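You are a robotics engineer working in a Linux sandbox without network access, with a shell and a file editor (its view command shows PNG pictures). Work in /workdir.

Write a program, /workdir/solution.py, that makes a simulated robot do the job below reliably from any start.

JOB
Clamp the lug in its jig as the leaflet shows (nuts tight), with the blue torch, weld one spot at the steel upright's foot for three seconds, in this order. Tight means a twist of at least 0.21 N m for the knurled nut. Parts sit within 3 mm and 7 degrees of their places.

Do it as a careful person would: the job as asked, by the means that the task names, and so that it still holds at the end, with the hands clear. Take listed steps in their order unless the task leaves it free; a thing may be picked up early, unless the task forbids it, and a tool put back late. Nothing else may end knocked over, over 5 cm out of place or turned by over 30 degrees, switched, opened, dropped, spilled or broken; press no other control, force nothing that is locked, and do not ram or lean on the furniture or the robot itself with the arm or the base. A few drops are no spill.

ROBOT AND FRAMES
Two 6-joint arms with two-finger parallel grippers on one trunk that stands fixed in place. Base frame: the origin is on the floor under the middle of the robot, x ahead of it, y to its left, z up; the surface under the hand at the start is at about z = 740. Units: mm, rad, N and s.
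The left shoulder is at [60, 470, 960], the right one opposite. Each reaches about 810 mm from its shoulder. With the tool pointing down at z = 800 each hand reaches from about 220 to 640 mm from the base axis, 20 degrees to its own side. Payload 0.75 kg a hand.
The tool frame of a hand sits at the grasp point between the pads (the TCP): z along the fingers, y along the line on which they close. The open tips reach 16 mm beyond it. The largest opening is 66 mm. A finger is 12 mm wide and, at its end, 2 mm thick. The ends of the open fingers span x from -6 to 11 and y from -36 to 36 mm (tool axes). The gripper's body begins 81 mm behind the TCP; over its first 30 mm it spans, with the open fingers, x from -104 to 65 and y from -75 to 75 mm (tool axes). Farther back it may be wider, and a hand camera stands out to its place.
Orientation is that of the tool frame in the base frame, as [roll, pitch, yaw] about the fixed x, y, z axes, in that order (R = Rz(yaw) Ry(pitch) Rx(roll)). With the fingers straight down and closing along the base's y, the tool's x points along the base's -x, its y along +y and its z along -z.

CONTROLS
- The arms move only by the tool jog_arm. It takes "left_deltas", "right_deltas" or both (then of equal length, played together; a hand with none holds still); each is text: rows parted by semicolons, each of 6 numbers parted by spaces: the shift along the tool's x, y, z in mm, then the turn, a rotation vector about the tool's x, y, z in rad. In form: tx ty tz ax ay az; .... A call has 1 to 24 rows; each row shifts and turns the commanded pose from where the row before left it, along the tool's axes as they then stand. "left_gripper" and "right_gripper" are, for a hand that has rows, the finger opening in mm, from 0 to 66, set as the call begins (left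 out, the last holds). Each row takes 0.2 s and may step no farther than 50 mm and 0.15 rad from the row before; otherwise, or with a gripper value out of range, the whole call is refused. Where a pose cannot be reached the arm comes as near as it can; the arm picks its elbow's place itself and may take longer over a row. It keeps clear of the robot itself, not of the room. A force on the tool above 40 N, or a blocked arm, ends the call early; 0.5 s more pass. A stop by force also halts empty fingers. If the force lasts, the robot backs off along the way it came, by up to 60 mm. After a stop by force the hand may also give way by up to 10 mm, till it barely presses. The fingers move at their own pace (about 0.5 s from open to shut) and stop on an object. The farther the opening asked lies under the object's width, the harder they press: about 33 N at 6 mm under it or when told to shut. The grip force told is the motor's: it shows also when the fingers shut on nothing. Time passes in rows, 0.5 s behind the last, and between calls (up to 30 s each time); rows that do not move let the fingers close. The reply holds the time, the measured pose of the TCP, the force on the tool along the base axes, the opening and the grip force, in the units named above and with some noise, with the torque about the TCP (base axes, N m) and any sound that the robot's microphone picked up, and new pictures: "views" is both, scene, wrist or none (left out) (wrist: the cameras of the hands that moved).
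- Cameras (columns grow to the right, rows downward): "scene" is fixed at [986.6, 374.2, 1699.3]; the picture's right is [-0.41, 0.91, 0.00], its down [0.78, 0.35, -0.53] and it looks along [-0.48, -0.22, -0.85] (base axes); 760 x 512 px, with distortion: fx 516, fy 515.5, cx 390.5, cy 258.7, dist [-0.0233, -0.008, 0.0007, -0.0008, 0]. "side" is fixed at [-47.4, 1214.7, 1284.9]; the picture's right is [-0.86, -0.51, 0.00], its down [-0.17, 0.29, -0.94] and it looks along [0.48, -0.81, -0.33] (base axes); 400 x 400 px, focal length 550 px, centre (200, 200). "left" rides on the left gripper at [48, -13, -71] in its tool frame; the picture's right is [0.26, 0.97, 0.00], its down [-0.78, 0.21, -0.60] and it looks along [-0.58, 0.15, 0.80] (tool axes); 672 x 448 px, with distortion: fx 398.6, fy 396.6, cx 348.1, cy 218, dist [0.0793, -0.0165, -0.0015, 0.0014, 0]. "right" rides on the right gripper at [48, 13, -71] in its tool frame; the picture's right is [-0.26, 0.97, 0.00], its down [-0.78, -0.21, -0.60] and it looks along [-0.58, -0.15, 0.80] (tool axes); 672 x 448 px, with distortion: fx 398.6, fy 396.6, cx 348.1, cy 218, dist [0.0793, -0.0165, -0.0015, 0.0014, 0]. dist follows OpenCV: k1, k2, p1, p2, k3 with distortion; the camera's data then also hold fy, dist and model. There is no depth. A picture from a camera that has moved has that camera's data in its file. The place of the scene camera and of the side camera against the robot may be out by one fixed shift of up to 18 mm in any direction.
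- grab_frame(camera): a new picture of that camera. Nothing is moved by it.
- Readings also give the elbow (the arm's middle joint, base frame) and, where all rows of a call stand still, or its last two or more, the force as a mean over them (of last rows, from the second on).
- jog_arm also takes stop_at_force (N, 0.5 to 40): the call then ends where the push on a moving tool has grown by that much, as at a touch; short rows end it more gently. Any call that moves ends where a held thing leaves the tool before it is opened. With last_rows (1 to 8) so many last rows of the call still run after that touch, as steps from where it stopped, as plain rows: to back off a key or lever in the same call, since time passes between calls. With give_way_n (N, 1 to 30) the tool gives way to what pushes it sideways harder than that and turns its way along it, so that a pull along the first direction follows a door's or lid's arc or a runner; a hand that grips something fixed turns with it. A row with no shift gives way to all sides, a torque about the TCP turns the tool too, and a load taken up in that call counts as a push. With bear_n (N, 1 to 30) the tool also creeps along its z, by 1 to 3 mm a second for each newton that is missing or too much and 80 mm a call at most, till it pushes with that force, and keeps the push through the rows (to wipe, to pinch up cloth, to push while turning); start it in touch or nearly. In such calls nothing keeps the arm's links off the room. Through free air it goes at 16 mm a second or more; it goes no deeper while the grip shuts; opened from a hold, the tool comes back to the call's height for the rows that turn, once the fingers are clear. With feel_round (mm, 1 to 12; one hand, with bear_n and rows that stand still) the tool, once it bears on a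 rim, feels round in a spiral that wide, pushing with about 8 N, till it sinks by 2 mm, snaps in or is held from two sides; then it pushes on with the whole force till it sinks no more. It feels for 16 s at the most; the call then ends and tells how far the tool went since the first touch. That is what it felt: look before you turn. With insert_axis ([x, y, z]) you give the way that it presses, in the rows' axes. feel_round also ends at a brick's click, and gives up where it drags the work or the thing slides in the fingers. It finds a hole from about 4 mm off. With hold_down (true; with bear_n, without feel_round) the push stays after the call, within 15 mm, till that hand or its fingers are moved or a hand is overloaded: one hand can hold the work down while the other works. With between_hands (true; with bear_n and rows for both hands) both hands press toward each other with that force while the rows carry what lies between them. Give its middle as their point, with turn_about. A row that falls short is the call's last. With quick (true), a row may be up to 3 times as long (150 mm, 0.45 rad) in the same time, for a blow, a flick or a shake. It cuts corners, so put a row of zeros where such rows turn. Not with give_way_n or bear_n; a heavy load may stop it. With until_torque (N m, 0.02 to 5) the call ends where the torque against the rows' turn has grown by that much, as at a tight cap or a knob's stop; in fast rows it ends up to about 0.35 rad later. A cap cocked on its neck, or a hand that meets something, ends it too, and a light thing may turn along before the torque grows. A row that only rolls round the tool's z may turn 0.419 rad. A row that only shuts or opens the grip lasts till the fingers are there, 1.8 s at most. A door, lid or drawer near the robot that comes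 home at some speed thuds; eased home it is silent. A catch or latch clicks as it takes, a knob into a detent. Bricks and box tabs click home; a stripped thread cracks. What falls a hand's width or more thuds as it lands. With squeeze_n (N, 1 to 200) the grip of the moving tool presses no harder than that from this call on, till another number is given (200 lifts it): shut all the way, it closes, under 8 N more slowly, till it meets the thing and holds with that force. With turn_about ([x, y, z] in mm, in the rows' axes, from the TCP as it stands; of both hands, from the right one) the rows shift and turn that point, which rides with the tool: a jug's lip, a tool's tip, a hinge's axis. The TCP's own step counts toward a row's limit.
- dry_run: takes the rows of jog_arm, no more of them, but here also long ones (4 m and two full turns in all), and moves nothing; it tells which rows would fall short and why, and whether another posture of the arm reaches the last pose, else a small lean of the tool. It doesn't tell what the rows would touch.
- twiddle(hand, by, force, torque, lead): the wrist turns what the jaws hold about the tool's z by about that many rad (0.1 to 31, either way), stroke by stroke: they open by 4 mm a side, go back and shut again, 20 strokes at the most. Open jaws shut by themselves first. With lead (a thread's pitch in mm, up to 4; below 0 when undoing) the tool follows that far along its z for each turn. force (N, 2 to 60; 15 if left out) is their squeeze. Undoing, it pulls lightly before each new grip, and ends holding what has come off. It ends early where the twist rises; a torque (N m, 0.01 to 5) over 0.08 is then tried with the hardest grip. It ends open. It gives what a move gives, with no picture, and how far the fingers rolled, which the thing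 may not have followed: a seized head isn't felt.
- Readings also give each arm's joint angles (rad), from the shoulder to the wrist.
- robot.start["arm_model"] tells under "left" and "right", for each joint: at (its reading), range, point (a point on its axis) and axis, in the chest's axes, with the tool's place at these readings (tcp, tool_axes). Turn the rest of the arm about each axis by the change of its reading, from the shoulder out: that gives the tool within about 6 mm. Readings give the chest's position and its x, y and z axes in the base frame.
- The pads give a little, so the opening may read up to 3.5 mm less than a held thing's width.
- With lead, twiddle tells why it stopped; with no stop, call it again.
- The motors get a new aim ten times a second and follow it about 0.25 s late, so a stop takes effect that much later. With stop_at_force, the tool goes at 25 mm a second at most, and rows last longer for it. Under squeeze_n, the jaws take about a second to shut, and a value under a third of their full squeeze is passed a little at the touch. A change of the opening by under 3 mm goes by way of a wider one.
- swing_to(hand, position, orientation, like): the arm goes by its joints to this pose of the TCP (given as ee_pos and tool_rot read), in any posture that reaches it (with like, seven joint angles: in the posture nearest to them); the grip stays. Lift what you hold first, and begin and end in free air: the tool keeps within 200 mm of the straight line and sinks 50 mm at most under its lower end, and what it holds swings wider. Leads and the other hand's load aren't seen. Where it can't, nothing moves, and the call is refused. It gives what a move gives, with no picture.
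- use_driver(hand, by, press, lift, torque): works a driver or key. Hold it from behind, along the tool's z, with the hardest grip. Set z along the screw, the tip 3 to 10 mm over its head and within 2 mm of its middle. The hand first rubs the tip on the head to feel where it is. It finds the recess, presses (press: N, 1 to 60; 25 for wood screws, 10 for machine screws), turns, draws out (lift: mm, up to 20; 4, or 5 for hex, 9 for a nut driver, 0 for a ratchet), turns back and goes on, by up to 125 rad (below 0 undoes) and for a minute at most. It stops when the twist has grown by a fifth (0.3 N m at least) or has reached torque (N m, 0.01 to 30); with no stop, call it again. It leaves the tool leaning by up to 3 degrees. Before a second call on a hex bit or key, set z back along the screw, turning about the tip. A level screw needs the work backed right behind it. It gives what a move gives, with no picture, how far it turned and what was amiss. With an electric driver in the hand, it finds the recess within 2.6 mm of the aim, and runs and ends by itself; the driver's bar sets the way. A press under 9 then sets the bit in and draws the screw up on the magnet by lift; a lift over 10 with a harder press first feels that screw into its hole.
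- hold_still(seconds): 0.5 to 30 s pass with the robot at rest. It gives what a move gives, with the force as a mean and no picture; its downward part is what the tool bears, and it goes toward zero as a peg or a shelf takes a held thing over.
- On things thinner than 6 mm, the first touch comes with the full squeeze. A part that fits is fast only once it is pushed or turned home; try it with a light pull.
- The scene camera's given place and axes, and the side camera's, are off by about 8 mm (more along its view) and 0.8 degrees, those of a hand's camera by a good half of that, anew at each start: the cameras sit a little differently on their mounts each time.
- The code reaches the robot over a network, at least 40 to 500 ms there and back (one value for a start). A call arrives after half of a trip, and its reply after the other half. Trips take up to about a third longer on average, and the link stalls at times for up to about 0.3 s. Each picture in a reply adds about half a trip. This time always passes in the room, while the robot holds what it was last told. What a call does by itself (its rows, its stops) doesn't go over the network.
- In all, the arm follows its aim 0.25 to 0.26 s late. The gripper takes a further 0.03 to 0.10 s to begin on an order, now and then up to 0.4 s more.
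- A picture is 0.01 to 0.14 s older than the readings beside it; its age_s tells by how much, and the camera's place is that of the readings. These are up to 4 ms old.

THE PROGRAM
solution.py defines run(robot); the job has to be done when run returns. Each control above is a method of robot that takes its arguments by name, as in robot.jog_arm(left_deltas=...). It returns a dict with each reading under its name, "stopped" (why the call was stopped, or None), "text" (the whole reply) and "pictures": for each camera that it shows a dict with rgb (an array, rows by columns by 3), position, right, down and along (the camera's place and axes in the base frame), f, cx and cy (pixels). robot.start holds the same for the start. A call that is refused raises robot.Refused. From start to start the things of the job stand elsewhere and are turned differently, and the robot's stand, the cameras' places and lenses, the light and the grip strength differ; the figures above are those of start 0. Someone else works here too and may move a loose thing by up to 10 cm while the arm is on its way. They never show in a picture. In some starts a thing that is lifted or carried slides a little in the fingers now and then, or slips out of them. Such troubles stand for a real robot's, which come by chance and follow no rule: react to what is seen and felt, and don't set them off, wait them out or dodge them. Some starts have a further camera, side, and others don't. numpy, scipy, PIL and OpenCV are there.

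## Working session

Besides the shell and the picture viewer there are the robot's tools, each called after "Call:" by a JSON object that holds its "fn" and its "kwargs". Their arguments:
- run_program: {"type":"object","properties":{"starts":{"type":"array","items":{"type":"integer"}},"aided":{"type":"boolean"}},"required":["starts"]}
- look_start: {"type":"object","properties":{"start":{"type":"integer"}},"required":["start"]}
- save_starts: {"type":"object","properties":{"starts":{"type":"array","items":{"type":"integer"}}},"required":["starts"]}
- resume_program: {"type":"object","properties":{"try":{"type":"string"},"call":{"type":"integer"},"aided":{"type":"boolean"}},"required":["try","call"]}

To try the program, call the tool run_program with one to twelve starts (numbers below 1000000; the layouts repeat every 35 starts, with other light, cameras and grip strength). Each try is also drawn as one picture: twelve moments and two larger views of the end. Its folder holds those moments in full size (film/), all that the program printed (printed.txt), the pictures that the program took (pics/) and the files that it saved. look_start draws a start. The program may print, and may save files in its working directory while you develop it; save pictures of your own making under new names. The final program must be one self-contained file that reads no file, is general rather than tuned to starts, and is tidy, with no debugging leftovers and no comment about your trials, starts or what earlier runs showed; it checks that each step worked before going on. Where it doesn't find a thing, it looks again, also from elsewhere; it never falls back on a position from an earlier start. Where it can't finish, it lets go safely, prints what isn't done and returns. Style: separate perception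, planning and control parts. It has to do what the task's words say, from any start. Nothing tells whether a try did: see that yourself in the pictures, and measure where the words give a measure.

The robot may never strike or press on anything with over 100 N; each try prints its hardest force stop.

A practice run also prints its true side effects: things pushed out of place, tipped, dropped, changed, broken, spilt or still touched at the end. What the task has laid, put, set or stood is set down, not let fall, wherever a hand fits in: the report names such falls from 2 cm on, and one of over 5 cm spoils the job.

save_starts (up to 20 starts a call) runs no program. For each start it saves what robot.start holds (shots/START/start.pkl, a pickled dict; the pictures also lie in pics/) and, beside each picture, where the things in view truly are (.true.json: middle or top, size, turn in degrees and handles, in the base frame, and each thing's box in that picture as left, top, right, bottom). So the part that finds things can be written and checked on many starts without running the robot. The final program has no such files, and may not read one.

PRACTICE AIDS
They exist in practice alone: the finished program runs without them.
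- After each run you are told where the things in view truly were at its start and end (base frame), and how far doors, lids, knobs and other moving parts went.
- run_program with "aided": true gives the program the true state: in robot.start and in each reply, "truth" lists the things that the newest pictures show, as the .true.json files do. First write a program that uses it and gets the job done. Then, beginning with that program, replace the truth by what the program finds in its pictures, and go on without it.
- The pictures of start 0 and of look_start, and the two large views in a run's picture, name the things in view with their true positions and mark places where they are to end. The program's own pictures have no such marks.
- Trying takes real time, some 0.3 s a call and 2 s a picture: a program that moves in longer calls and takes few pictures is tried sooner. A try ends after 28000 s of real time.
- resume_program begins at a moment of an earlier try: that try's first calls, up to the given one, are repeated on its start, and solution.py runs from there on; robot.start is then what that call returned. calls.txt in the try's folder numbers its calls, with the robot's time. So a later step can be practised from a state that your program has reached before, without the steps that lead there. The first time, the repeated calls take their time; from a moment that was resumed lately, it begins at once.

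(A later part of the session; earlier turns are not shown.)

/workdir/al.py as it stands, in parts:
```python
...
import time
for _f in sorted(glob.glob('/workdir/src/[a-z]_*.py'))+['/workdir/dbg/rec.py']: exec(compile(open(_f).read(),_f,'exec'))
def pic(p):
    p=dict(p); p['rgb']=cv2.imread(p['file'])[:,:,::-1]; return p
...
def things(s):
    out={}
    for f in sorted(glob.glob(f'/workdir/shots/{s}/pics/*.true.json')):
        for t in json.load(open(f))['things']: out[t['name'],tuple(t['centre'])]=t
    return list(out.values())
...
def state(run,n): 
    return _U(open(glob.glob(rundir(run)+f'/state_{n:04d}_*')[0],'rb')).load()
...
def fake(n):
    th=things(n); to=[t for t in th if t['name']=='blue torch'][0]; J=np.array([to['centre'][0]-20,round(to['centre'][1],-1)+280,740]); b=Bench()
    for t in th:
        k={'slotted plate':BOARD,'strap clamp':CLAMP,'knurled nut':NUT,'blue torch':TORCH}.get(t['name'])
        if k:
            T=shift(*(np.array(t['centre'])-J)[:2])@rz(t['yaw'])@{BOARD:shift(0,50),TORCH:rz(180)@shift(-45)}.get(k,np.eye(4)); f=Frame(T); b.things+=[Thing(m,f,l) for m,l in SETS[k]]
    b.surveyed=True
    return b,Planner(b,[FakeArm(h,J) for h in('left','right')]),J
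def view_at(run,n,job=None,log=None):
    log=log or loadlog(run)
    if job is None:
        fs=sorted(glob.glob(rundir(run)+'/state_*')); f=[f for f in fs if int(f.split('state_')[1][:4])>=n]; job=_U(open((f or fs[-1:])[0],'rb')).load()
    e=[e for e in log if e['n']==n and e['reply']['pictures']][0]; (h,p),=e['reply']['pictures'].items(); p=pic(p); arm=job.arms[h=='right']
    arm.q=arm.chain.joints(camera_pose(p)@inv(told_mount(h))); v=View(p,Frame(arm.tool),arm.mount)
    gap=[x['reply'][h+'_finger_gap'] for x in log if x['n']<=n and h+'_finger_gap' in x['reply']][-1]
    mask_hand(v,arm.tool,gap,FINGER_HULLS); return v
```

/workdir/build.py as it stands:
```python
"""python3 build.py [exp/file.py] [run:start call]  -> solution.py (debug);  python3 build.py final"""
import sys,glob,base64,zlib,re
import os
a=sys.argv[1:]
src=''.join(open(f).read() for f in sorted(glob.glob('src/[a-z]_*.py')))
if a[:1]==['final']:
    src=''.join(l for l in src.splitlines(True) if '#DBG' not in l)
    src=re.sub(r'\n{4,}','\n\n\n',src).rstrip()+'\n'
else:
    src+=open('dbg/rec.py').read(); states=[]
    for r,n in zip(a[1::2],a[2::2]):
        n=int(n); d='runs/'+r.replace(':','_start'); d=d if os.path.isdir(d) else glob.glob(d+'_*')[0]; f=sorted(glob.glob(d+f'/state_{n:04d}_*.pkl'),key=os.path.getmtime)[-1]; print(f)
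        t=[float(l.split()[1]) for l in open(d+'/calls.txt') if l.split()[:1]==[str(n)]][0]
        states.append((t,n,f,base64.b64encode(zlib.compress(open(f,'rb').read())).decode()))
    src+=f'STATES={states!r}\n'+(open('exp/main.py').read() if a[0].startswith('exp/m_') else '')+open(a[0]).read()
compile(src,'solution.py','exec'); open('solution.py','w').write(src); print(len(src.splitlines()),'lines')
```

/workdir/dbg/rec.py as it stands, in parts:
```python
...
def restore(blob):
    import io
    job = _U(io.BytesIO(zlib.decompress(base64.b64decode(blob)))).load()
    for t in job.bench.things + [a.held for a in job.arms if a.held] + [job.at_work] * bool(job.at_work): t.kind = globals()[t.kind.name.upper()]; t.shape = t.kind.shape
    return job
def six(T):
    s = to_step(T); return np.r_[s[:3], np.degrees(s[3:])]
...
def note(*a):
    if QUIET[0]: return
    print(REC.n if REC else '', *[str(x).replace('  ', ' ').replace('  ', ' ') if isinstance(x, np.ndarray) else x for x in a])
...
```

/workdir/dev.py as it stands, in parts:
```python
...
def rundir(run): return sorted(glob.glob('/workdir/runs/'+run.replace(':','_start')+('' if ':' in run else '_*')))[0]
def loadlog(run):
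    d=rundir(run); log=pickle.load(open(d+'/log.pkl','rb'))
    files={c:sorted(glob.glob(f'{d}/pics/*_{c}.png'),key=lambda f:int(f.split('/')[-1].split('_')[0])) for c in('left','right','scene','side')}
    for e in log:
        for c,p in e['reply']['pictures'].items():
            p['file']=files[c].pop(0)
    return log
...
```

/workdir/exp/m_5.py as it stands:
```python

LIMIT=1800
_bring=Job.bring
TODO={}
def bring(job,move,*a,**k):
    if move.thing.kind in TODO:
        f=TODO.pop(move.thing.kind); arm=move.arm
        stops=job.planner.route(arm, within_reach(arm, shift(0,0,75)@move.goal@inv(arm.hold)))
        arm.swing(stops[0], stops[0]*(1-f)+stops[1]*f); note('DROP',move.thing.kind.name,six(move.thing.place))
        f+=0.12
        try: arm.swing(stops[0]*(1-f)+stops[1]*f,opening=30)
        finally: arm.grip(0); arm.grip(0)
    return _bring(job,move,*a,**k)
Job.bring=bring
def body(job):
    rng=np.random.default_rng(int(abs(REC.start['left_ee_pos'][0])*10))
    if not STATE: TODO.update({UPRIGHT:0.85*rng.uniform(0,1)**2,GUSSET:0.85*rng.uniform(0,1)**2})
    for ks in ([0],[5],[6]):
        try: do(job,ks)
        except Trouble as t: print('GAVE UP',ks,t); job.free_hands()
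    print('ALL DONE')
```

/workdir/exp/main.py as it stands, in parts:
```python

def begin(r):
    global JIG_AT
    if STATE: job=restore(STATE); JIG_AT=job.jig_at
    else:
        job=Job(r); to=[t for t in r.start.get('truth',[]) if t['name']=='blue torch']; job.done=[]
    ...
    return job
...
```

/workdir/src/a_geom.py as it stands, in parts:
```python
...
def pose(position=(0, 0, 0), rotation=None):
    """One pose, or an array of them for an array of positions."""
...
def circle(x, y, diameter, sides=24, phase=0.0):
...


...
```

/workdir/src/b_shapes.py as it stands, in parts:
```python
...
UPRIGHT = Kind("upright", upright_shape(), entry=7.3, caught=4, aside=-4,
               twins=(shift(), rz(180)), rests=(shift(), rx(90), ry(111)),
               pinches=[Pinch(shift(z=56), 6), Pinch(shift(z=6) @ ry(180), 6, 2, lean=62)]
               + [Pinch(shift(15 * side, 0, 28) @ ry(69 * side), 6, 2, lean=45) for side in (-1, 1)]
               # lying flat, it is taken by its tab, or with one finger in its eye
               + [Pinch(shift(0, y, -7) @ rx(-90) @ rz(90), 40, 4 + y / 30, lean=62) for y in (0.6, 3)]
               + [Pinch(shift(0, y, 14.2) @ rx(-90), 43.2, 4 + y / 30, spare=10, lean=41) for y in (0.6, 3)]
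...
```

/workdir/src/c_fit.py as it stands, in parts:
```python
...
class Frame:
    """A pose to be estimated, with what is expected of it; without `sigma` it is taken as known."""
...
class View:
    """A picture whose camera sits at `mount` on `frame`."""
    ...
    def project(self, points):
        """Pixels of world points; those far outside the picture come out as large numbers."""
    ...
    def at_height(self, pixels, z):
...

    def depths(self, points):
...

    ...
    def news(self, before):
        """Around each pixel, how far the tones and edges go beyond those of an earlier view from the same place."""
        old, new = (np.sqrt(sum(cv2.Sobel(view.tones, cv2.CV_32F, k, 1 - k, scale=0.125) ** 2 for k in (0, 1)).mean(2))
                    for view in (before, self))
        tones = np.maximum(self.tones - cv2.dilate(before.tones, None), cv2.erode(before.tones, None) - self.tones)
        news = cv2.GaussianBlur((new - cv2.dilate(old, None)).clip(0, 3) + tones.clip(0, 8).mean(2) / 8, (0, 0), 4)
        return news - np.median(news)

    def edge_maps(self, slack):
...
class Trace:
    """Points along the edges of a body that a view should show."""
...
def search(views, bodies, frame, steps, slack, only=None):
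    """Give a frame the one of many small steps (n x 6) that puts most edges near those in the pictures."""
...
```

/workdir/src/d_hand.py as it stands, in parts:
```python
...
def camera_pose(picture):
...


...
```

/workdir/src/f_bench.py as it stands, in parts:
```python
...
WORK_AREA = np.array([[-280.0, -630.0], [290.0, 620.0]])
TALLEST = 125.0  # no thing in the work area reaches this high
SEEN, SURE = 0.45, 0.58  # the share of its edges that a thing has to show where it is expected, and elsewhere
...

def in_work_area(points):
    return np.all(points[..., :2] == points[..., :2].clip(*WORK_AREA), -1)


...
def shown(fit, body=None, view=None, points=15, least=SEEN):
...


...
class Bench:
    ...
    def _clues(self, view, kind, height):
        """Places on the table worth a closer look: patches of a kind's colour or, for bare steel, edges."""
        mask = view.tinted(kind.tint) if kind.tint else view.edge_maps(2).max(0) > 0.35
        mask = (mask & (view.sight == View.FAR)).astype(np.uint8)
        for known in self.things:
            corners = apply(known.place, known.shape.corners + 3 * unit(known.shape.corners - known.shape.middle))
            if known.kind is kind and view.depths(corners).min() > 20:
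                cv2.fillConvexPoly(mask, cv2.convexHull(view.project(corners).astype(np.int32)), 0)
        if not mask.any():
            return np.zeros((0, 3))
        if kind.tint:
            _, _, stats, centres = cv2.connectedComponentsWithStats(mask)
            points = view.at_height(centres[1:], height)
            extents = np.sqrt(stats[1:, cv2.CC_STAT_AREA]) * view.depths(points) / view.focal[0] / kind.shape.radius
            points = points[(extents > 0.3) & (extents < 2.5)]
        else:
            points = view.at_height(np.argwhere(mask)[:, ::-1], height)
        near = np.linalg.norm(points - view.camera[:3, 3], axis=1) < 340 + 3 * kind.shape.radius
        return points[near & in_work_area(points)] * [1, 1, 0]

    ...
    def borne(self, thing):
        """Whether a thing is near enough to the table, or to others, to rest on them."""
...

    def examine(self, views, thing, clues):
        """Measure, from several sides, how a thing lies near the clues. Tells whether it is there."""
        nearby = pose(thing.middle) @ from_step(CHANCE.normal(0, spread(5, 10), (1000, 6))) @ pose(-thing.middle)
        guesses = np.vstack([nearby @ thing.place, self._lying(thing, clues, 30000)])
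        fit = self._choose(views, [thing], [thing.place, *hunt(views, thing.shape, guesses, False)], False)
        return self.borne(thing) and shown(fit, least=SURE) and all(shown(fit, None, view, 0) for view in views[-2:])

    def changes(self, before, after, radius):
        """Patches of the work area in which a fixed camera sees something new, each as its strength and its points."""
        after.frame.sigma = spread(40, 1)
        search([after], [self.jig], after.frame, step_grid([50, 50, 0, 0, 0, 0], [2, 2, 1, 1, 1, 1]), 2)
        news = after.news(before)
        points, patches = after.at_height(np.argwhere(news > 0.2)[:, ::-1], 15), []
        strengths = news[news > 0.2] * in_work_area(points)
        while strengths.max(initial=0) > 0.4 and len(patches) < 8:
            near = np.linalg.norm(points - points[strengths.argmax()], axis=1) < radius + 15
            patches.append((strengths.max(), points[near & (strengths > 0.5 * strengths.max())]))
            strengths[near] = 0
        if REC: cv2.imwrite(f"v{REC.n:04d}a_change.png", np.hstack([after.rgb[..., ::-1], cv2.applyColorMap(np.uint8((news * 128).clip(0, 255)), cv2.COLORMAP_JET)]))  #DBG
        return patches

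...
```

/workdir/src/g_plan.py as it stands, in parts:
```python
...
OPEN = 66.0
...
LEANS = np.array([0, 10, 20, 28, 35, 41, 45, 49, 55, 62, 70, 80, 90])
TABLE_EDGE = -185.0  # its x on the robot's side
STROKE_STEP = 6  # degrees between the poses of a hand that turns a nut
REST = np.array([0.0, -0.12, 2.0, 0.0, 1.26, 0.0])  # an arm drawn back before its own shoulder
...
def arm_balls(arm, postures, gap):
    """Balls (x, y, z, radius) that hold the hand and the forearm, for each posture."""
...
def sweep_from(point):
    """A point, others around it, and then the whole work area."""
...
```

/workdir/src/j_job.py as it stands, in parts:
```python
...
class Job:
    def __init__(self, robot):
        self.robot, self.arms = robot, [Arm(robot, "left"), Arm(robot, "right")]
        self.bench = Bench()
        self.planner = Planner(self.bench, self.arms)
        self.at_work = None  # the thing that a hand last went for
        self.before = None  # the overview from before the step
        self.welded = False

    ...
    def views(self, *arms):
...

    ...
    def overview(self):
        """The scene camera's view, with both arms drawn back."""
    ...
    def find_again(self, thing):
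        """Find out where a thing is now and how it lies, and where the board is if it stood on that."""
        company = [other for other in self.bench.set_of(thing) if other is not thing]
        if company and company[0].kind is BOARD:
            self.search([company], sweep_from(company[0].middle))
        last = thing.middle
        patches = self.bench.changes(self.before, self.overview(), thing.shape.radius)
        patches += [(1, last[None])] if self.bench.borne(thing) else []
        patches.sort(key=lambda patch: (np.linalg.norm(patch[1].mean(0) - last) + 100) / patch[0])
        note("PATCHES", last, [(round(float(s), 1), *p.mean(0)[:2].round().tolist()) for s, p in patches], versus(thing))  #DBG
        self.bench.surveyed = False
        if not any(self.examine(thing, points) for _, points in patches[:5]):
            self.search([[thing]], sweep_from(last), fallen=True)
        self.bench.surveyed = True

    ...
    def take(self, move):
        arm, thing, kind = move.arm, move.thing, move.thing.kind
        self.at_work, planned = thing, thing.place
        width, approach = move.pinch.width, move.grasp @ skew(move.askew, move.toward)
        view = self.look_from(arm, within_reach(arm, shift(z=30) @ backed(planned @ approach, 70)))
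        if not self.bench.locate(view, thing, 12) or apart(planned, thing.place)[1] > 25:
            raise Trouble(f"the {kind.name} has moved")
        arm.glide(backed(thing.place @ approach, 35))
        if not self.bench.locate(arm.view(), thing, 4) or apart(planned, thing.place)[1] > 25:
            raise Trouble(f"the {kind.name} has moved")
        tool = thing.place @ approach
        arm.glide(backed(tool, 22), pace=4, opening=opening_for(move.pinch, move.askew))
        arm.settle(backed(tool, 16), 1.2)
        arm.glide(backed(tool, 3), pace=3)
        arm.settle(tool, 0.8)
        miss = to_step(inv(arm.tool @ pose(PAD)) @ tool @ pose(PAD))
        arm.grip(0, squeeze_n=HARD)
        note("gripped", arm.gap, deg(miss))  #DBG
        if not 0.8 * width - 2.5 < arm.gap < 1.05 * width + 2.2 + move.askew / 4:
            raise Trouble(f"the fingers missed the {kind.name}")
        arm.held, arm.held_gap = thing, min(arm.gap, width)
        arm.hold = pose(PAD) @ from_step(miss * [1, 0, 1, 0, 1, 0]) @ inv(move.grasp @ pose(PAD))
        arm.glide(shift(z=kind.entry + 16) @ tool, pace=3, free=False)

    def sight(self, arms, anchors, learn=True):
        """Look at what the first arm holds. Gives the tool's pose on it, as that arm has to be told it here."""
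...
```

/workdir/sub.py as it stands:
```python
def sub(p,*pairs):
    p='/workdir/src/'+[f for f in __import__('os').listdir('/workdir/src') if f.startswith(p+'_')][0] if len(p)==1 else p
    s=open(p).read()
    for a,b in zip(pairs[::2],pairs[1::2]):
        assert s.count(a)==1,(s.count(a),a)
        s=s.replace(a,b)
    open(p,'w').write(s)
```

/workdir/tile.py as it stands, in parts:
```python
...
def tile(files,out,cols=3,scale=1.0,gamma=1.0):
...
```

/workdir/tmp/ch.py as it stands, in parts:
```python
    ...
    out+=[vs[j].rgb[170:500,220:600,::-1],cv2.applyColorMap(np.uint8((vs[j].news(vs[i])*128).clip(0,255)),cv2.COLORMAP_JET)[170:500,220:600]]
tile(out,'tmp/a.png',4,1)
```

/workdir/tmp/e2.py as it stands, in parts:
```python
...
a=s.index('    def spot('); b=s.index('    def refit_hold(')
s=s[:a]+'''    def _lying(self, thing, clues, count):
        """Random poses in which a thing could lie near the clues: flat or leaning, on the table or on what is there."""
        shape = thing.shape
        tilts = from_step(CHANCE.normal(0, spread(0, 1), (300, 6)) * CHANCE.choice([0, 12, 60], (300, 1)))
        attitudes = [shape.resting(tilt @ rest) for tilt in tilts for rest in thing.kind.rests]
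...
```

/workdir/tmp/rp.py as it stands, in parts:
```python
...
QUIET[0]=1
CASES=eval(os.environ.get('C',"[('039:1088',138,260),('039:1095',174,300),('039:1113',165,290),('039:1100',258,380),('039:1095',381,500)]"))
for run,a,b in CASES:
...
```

```bash
cd /workdir; C="$(cat tmp/cases.txt)" python3 - < tmp/rp.py
```

```text
036:1138 clamp 10 mean [-0.15  0.31  0.13  0.03] rms [0.35 0.47 0.33 0.2 ] max [0.61 0.6  0.54 0.4 ] 1.0s each
036:1158 clamp 11 mean [ 0.29 -0.3  -0.1  -0.05] rms [0.44 0.34 0.32 0.19] max [0.72 0.56 0.43 0.33] 0.9s each
036:1158 gusset 24 mean [0.17 0.22 0.01 0.12] rms [0.34 0.34 0.28 0.33] max [0.59 0.72 0.74 0.81] 1.2s each
036:1158 gusset 24 mean [-0.18  0.18  0.24  0.16] rms [0.33 0.29 0.37 0.25] max [0.71 0.53 0.66 0.76] 1.2s each
036:1162 gusset 25 mean [-0.29  0.02 -0.08 -0.19] rms [0.4  0.32 0.37 0.38] max [0.7  0.55 0.63 0.78] 1.3s each
036:1166 clamp 10 mean [-0.03 -0.28 -0.02 -0.2 ] rms [0.29 0.4  0.3  0.25] max [0.43 0.78 0.52 0.4 ] 0.9s each
036:1166 gusset 22 mean [-0.13  0.02  0.54 -0.73] rms [0.26 0.3  0.64 0.76] max [0.74 0.62 1.19 1.08] 1.2s each
036:1181 plate 10 mean [ 0.07 -0.33  0.07 -0.25] rms [0.25 0.38 0.3  0.29] max [0.61 0.69 0.44 0.48] 0.8s each
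036:1181 upright 10 mean [-0.24  0.06  0.12  0.  ] rms [0.41 0.32 0.24 0.15] max [0.71 0.56 0.5  0.23] 1.0s each
```

```bash
cd /workdir; cat > tmp/e.py <<'EOF'
from sub import sub
sub('b','40, 4 + y / 30, lean=62)','40, 5.5 + y / 30, lean=62)')
sub('c','''        return news - np.median(news)
''','''        return (news - np.median(news)) * (self.sight > 0)
''')
sub('f','''TALLEST = 125.0 ''','''TABLE_EDGE = -185.0  # its x on the robot's side
TALLEST = 125.0 ''','''def in_work_area(points):
    return np.all(points[..., :2] == points[..., :2].clip(*WORK_AREA), -1)
''','''def in_work_area(points, edge=-np.inf):
    return np.all(points[..., :2] == points[..., :2].clip(*WORK_AREA), -1) & (points[..., 0] > edge)
''','''near & in_work_area(points)]''','''near & in_work_area(points, -np.inf if kind.tint else TABLE_EDGE)]''',
'''* in_work_area(points)
''','''* in_work_area(points, TABLE_EDGE)
''','''        return self.borne(thing) and shown(fit, least=SURE) and all(shown(fit, None, view, 0) for view in views[-2:])
''','''        whole = sum(Trace(view, thing, [thing]).weights.sum() for view in views)
        return (self.borne(thing) and shown(fit, points=0.55 * whole, least=SURE)
                and all(shown(fit, None, view, 0) for view in views[-2:]))
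''','''    def changes(self, before, after, radius):
        """Patches of the work area in which a fixed camera sees something new, each as its strength and its points."""
''','''    def changes(self, before, after, balls, radius):
        """Patches in which a fixed camera sees something new beside the balls, each as its strength and its points."""
''','''        news = after.news(before)
''','''        sizes = (balls[:, 3] + 20) * after.focal[0] / after.depths(balls[:, :3]).clip(100)
        for centre, size in zip(after.project(balls[:, :3]).clip(-1e4, 1e4), sizes):
            cv2.circle(after.sight, np.round(centre).astype(int), int(size), 0, -1)
        news = after.news(before)
''')
sub('g','''TABLE_EDGE = -185.0  # its x on the robot's side
''','')
sub('j','''        self.at_work = None  # the thing that a hand last went for
''','''        self.at_work, self.taken_at = None, np.zeros(3)  # the thing that a hand last went for, and where
''','''        last = thing.middle
        patches = self.bench.changes(self.before, self.overview(), thing.shape.radius)
        patches += [(1, last[None])] if self.bench.borne(thing) else []
        patches.sort(key=lambda patch: (np.linalg.norm(patch[1].mean(0) - last) + 100) / patch[0])
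''','''        rested = thing.middle if self.bench.borne(thing) else self.taken_at
        likely, balls = (rested + thing.middle) / 2, np.vstack([arm_balls(arm, REST, OPEN) for arm in self.arms])
        patches = self.bench.changes(self.before, self.overview(), balls, thing.shape.radius) + [(1.2, rested[None])]
        patches.sort(key=lambda patch: (np.linalg.norm(patch[1].mean(0) - likely) + 200) / patch[0])
''','note("PATCHES", last,','note("PATCHES", likely,','sweep_from(last), fallen','sweep_from(likely), fallen',
'''        self.at_work, planned = thing, thing.place
''','''        self.at_work, self.taken_at, planned = thing, thing.middle, thing.place
''')
sub('/workdir/exp/m_5.py','([0],[5],[6])','([0],[5],[6],[7])','LIMIT=1800','LIMIT=2100')
sub('/workdir/dbg/rec.py','''    return job
def six''','''    if not hasattr(job, 'taken_at'): job.taken_at = np.zeros(3)
    return job
def six''')
EOF
python3 - < tmp/e.py; python3 - <<'EOF'
from al import *
# table edge relative to the jig, nearest loose things
for n in range(35):
    th=things(n); to=[t for t in th if t['name']=='blue torch'][0]; J=np.array([to['centre'][0]-20,round(to['centre'][1],-1)+280,740])
    print(n,int(J[0]),int(min(t['centre'][0]-J[0] for t in th if t['name'] in('strap clamp','knurled nut'))),end=' | ')
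out=[]
for run,n in (('039:1107',110),('039:1094',None),('039:1088',469),('039:1113',140)):
    fs=sorted(glob.glob(rundir(run)+'/state_*trouble*')); n=n or int(fs[0].split('state_')[1][:4]); job=state(run,n)
    e=[e for e in loadlog(run) if 'scene' in e['reply']['pictures'] and e['n']>n][0]; p=pic(e['reply']['pictures']['scene'])
    v=View(p,Frame(np.eye(4)),pose(-job.arms[0].calibration.origin)@camera_pose(p))
    print([(round(float(s),1),len(p),*p.mean(0)[:2].round().tolist()) for s,p in job.bench.changes(job.before,v,np.vstack([arm_balls(arm, REST, OPEN) for arm in job.arms]),UPRIGHT.shape.radius)])
    out+=[np.uint8(v.rgb[...,::-1]*np.where(v.sight[...,None]>0,1,[1,1,0.3])),cv2.applyColorMap(np.uint8((v.news(job.before)*128).clip(0,255)),cv2.COLORMAP_JET)]
tile(out,'tmp/a.png',4,0.5,0.6)
EOF
```

```text
0 495 -109 | 1 495 -114 | 2 445 -147 | 3 495 -144 | 4 495 -149 | 5 495 -159 | 6 495 -160 | 7 495 -124 | 8 445 -103 | 9 545 -145 | 10 495 -152 | 11 495 -111 | 12 545 -134 | 13 445 -146 | 14 545 -95 | 15 445 -147 | 16 445 -76 | 17 445 -135 | 18 495 -128 | 19 545 -129 | 20 445 -148 | 21 445 -161 | 22 445 -137 | 23 445 -88 | 24 445 -148 | 25 445 -142 | 26 495 -83 | 27 495 -153 | 28 495 -120 | 29 545 -145 | 30 495 -80 | 31 445 -118 | 32 545 -142 | 33 495 -130 | 34 445 -124 | [(0.7, 50, -87.0, 222.0)]
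[(2.3, 413, 55.0, 414.0), (2.2, 126, -66.0, 363.0), (0.9, 164, -56.0, 445.0), (0.9, 26, -99.0, 396.0), (0.5, 65, 54.0, 355.0)]Traceback (most recent call last):
  File "<stdin>", line 11, in <module>
  File "/workdir/src/f_bench.py", line 210, in changes
    points, patches = after.at_height(np.argwhere(news > 0.2)[:, ::-1], 15), []
                      ~~~~~~~~~~~~~~~^^^^^^^^^^^^^^^^^^^^^^^^^^^^^^^^^^^^^^
  File "/workdir/src/c_fit.py", line 73, in at_height
    rays, eye = self.rays(pixels), self.camera[:3, 3]
                ~~~~~~~~~^^^^^^^^
  File "/workdir/src/c_fit.py", line 69, in rays
    flat = cv2.undistortPoints(np.asarray(pixels, float).reshape(-1, 1, 2), K, self.dist)[:, 0]
           ~~~~~~~~~~~~~~~~~~~^^^^^^^^^^^^^^^^^^^^^^^^^^^^^^^^^^^^^^^^^^^^^^^^^^^^^^^^^^^
cv2.error: OpenCV(4.12.0) /io/opencv/modules/calib3d/src/undistort.dispatch.cpp:347: error: (-215:Assertion failed) CV_IS_MAT(_src) && CV_IS_MAT(_dst) && (_src->rows == 1 || _src->cols == 1) && (_dst->rows == 1 || _dst->cols == 1) && _src->cols + _src->rows - 1 == _dst->rows + _dst->cols - 1 && (CV_MAT_TYPE(_src->type) == CV_32FC2 || CV_MAT_TYPE(_src->type) == CV_64FC2) && (CV_MAT_TYPE(_dst->type) == CV_32FC2 || CV_MAT_TYPE(_dst->type) == CV_64FC2) in function 'cvUndistortPointsInternal'
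```

View /workdir/tmp/a.png

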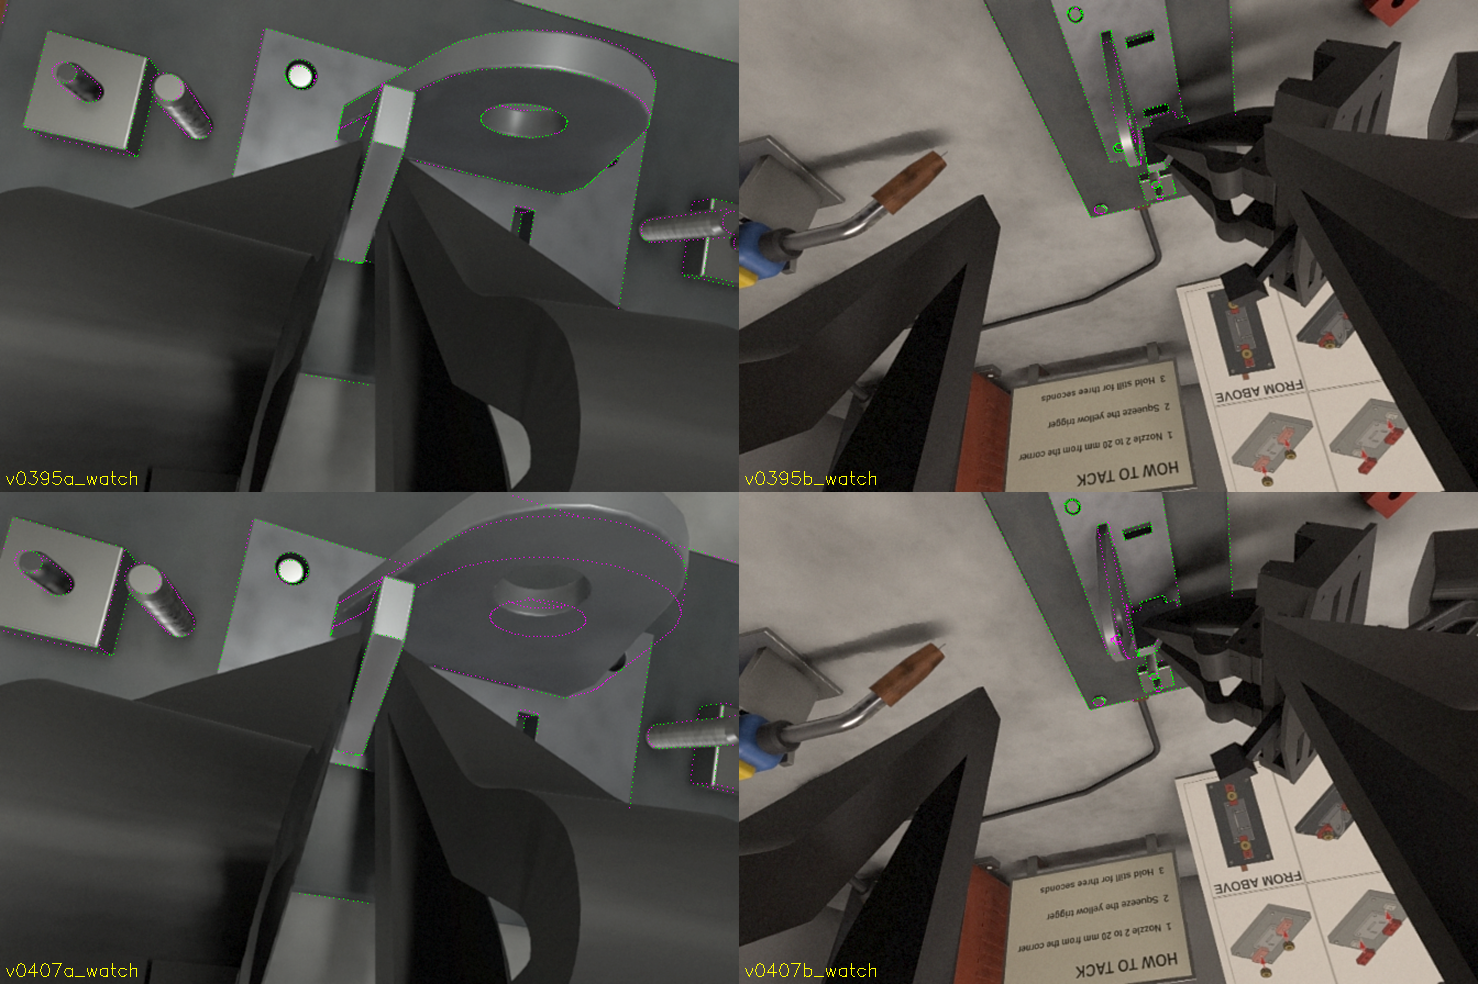

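```bash
cd /workdir; python3 - <<'EOF'
from sub import sub
sub('f','''        points, patches = after.at_height(np.argwhere(news > 0.2)[:, ::-1], 15), []
        strengths = news[news > 0.2] *''','''        points, patches = after.at_height(np.argwhere(news >= 0)[:, ::-1], 15), []
        strengths = news[news >= 0] *''')
from al import *
out=[]
for run,n in (('039:1107',110),('039:1094',None),('039:1088',469),('039:1113',140)):
    fs=sorted(glob.glob(rundir(run)+'/state_*trouble*')); n=n or int(fs[0].split('state_')[1][:4]); job=state(run,n)
    e=[e for e in loadlog(run) if 'scene' in e['reply']['pictures'] and e['n']>n][0]; p=pic(e['reply']['pictures']['scene'])
    v=View(p,Frame(np.eye(4)),pose(-job.arms[0].calibration.origin)@camera_pose(p))
    print([(round(float(s),1),len(p),*p.mean(0)[:2].round().tolist()) for s,p in job.bench.changes(job.before,v,np.vstack([arm_balls(arm, REST, OPEN) for arm in job.arms]),UPRIGHT.shape.radius)])
    out+=[np.uint8(v.rgb[...,::-1]*np.where(v.sight[...,None]>0,1,[1,1,0.3])),cv2.applyColorMap(np.uint8((v.news(job.before)*128).clip(0,255)),cv2.COLORMAP_JET)]
tile(out,'tmp/a.png',4,0.5,0.6)
EOF
```

```text
[(0.7, 50, -87.0, 222.0)]
[(2.3, 413, 55.0, 414.0), (2.2, 126, -66.0, 363.0), (0.9, 164, -56.0, 445.0), (0.9, 26, -99.0, 396.0), (0.5, 65, 54.0, 355.0)]
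[]
[(3.0, 717, 121.0, 398.0), (2.5, 638, 178.0, 388.0), (0.5, 11, 140.0, 348.0)]
```

View /workdir/tmp/a.png

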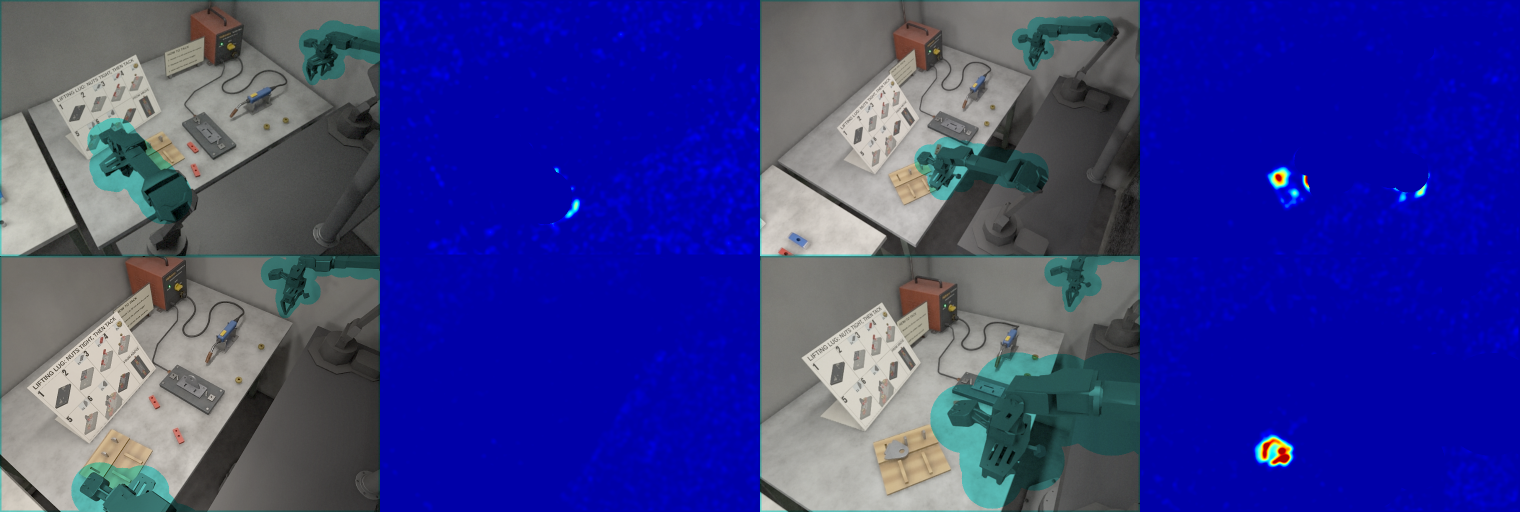

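```bash
cd /workdir; python3 - <<'EOF'
from sub import sub
sub('f','search([after], [self.jig], after.frame','search([after], self.things, after.frame')
EOF
python3 build.py exp/m_5.py
```

```text
2446 lines
```

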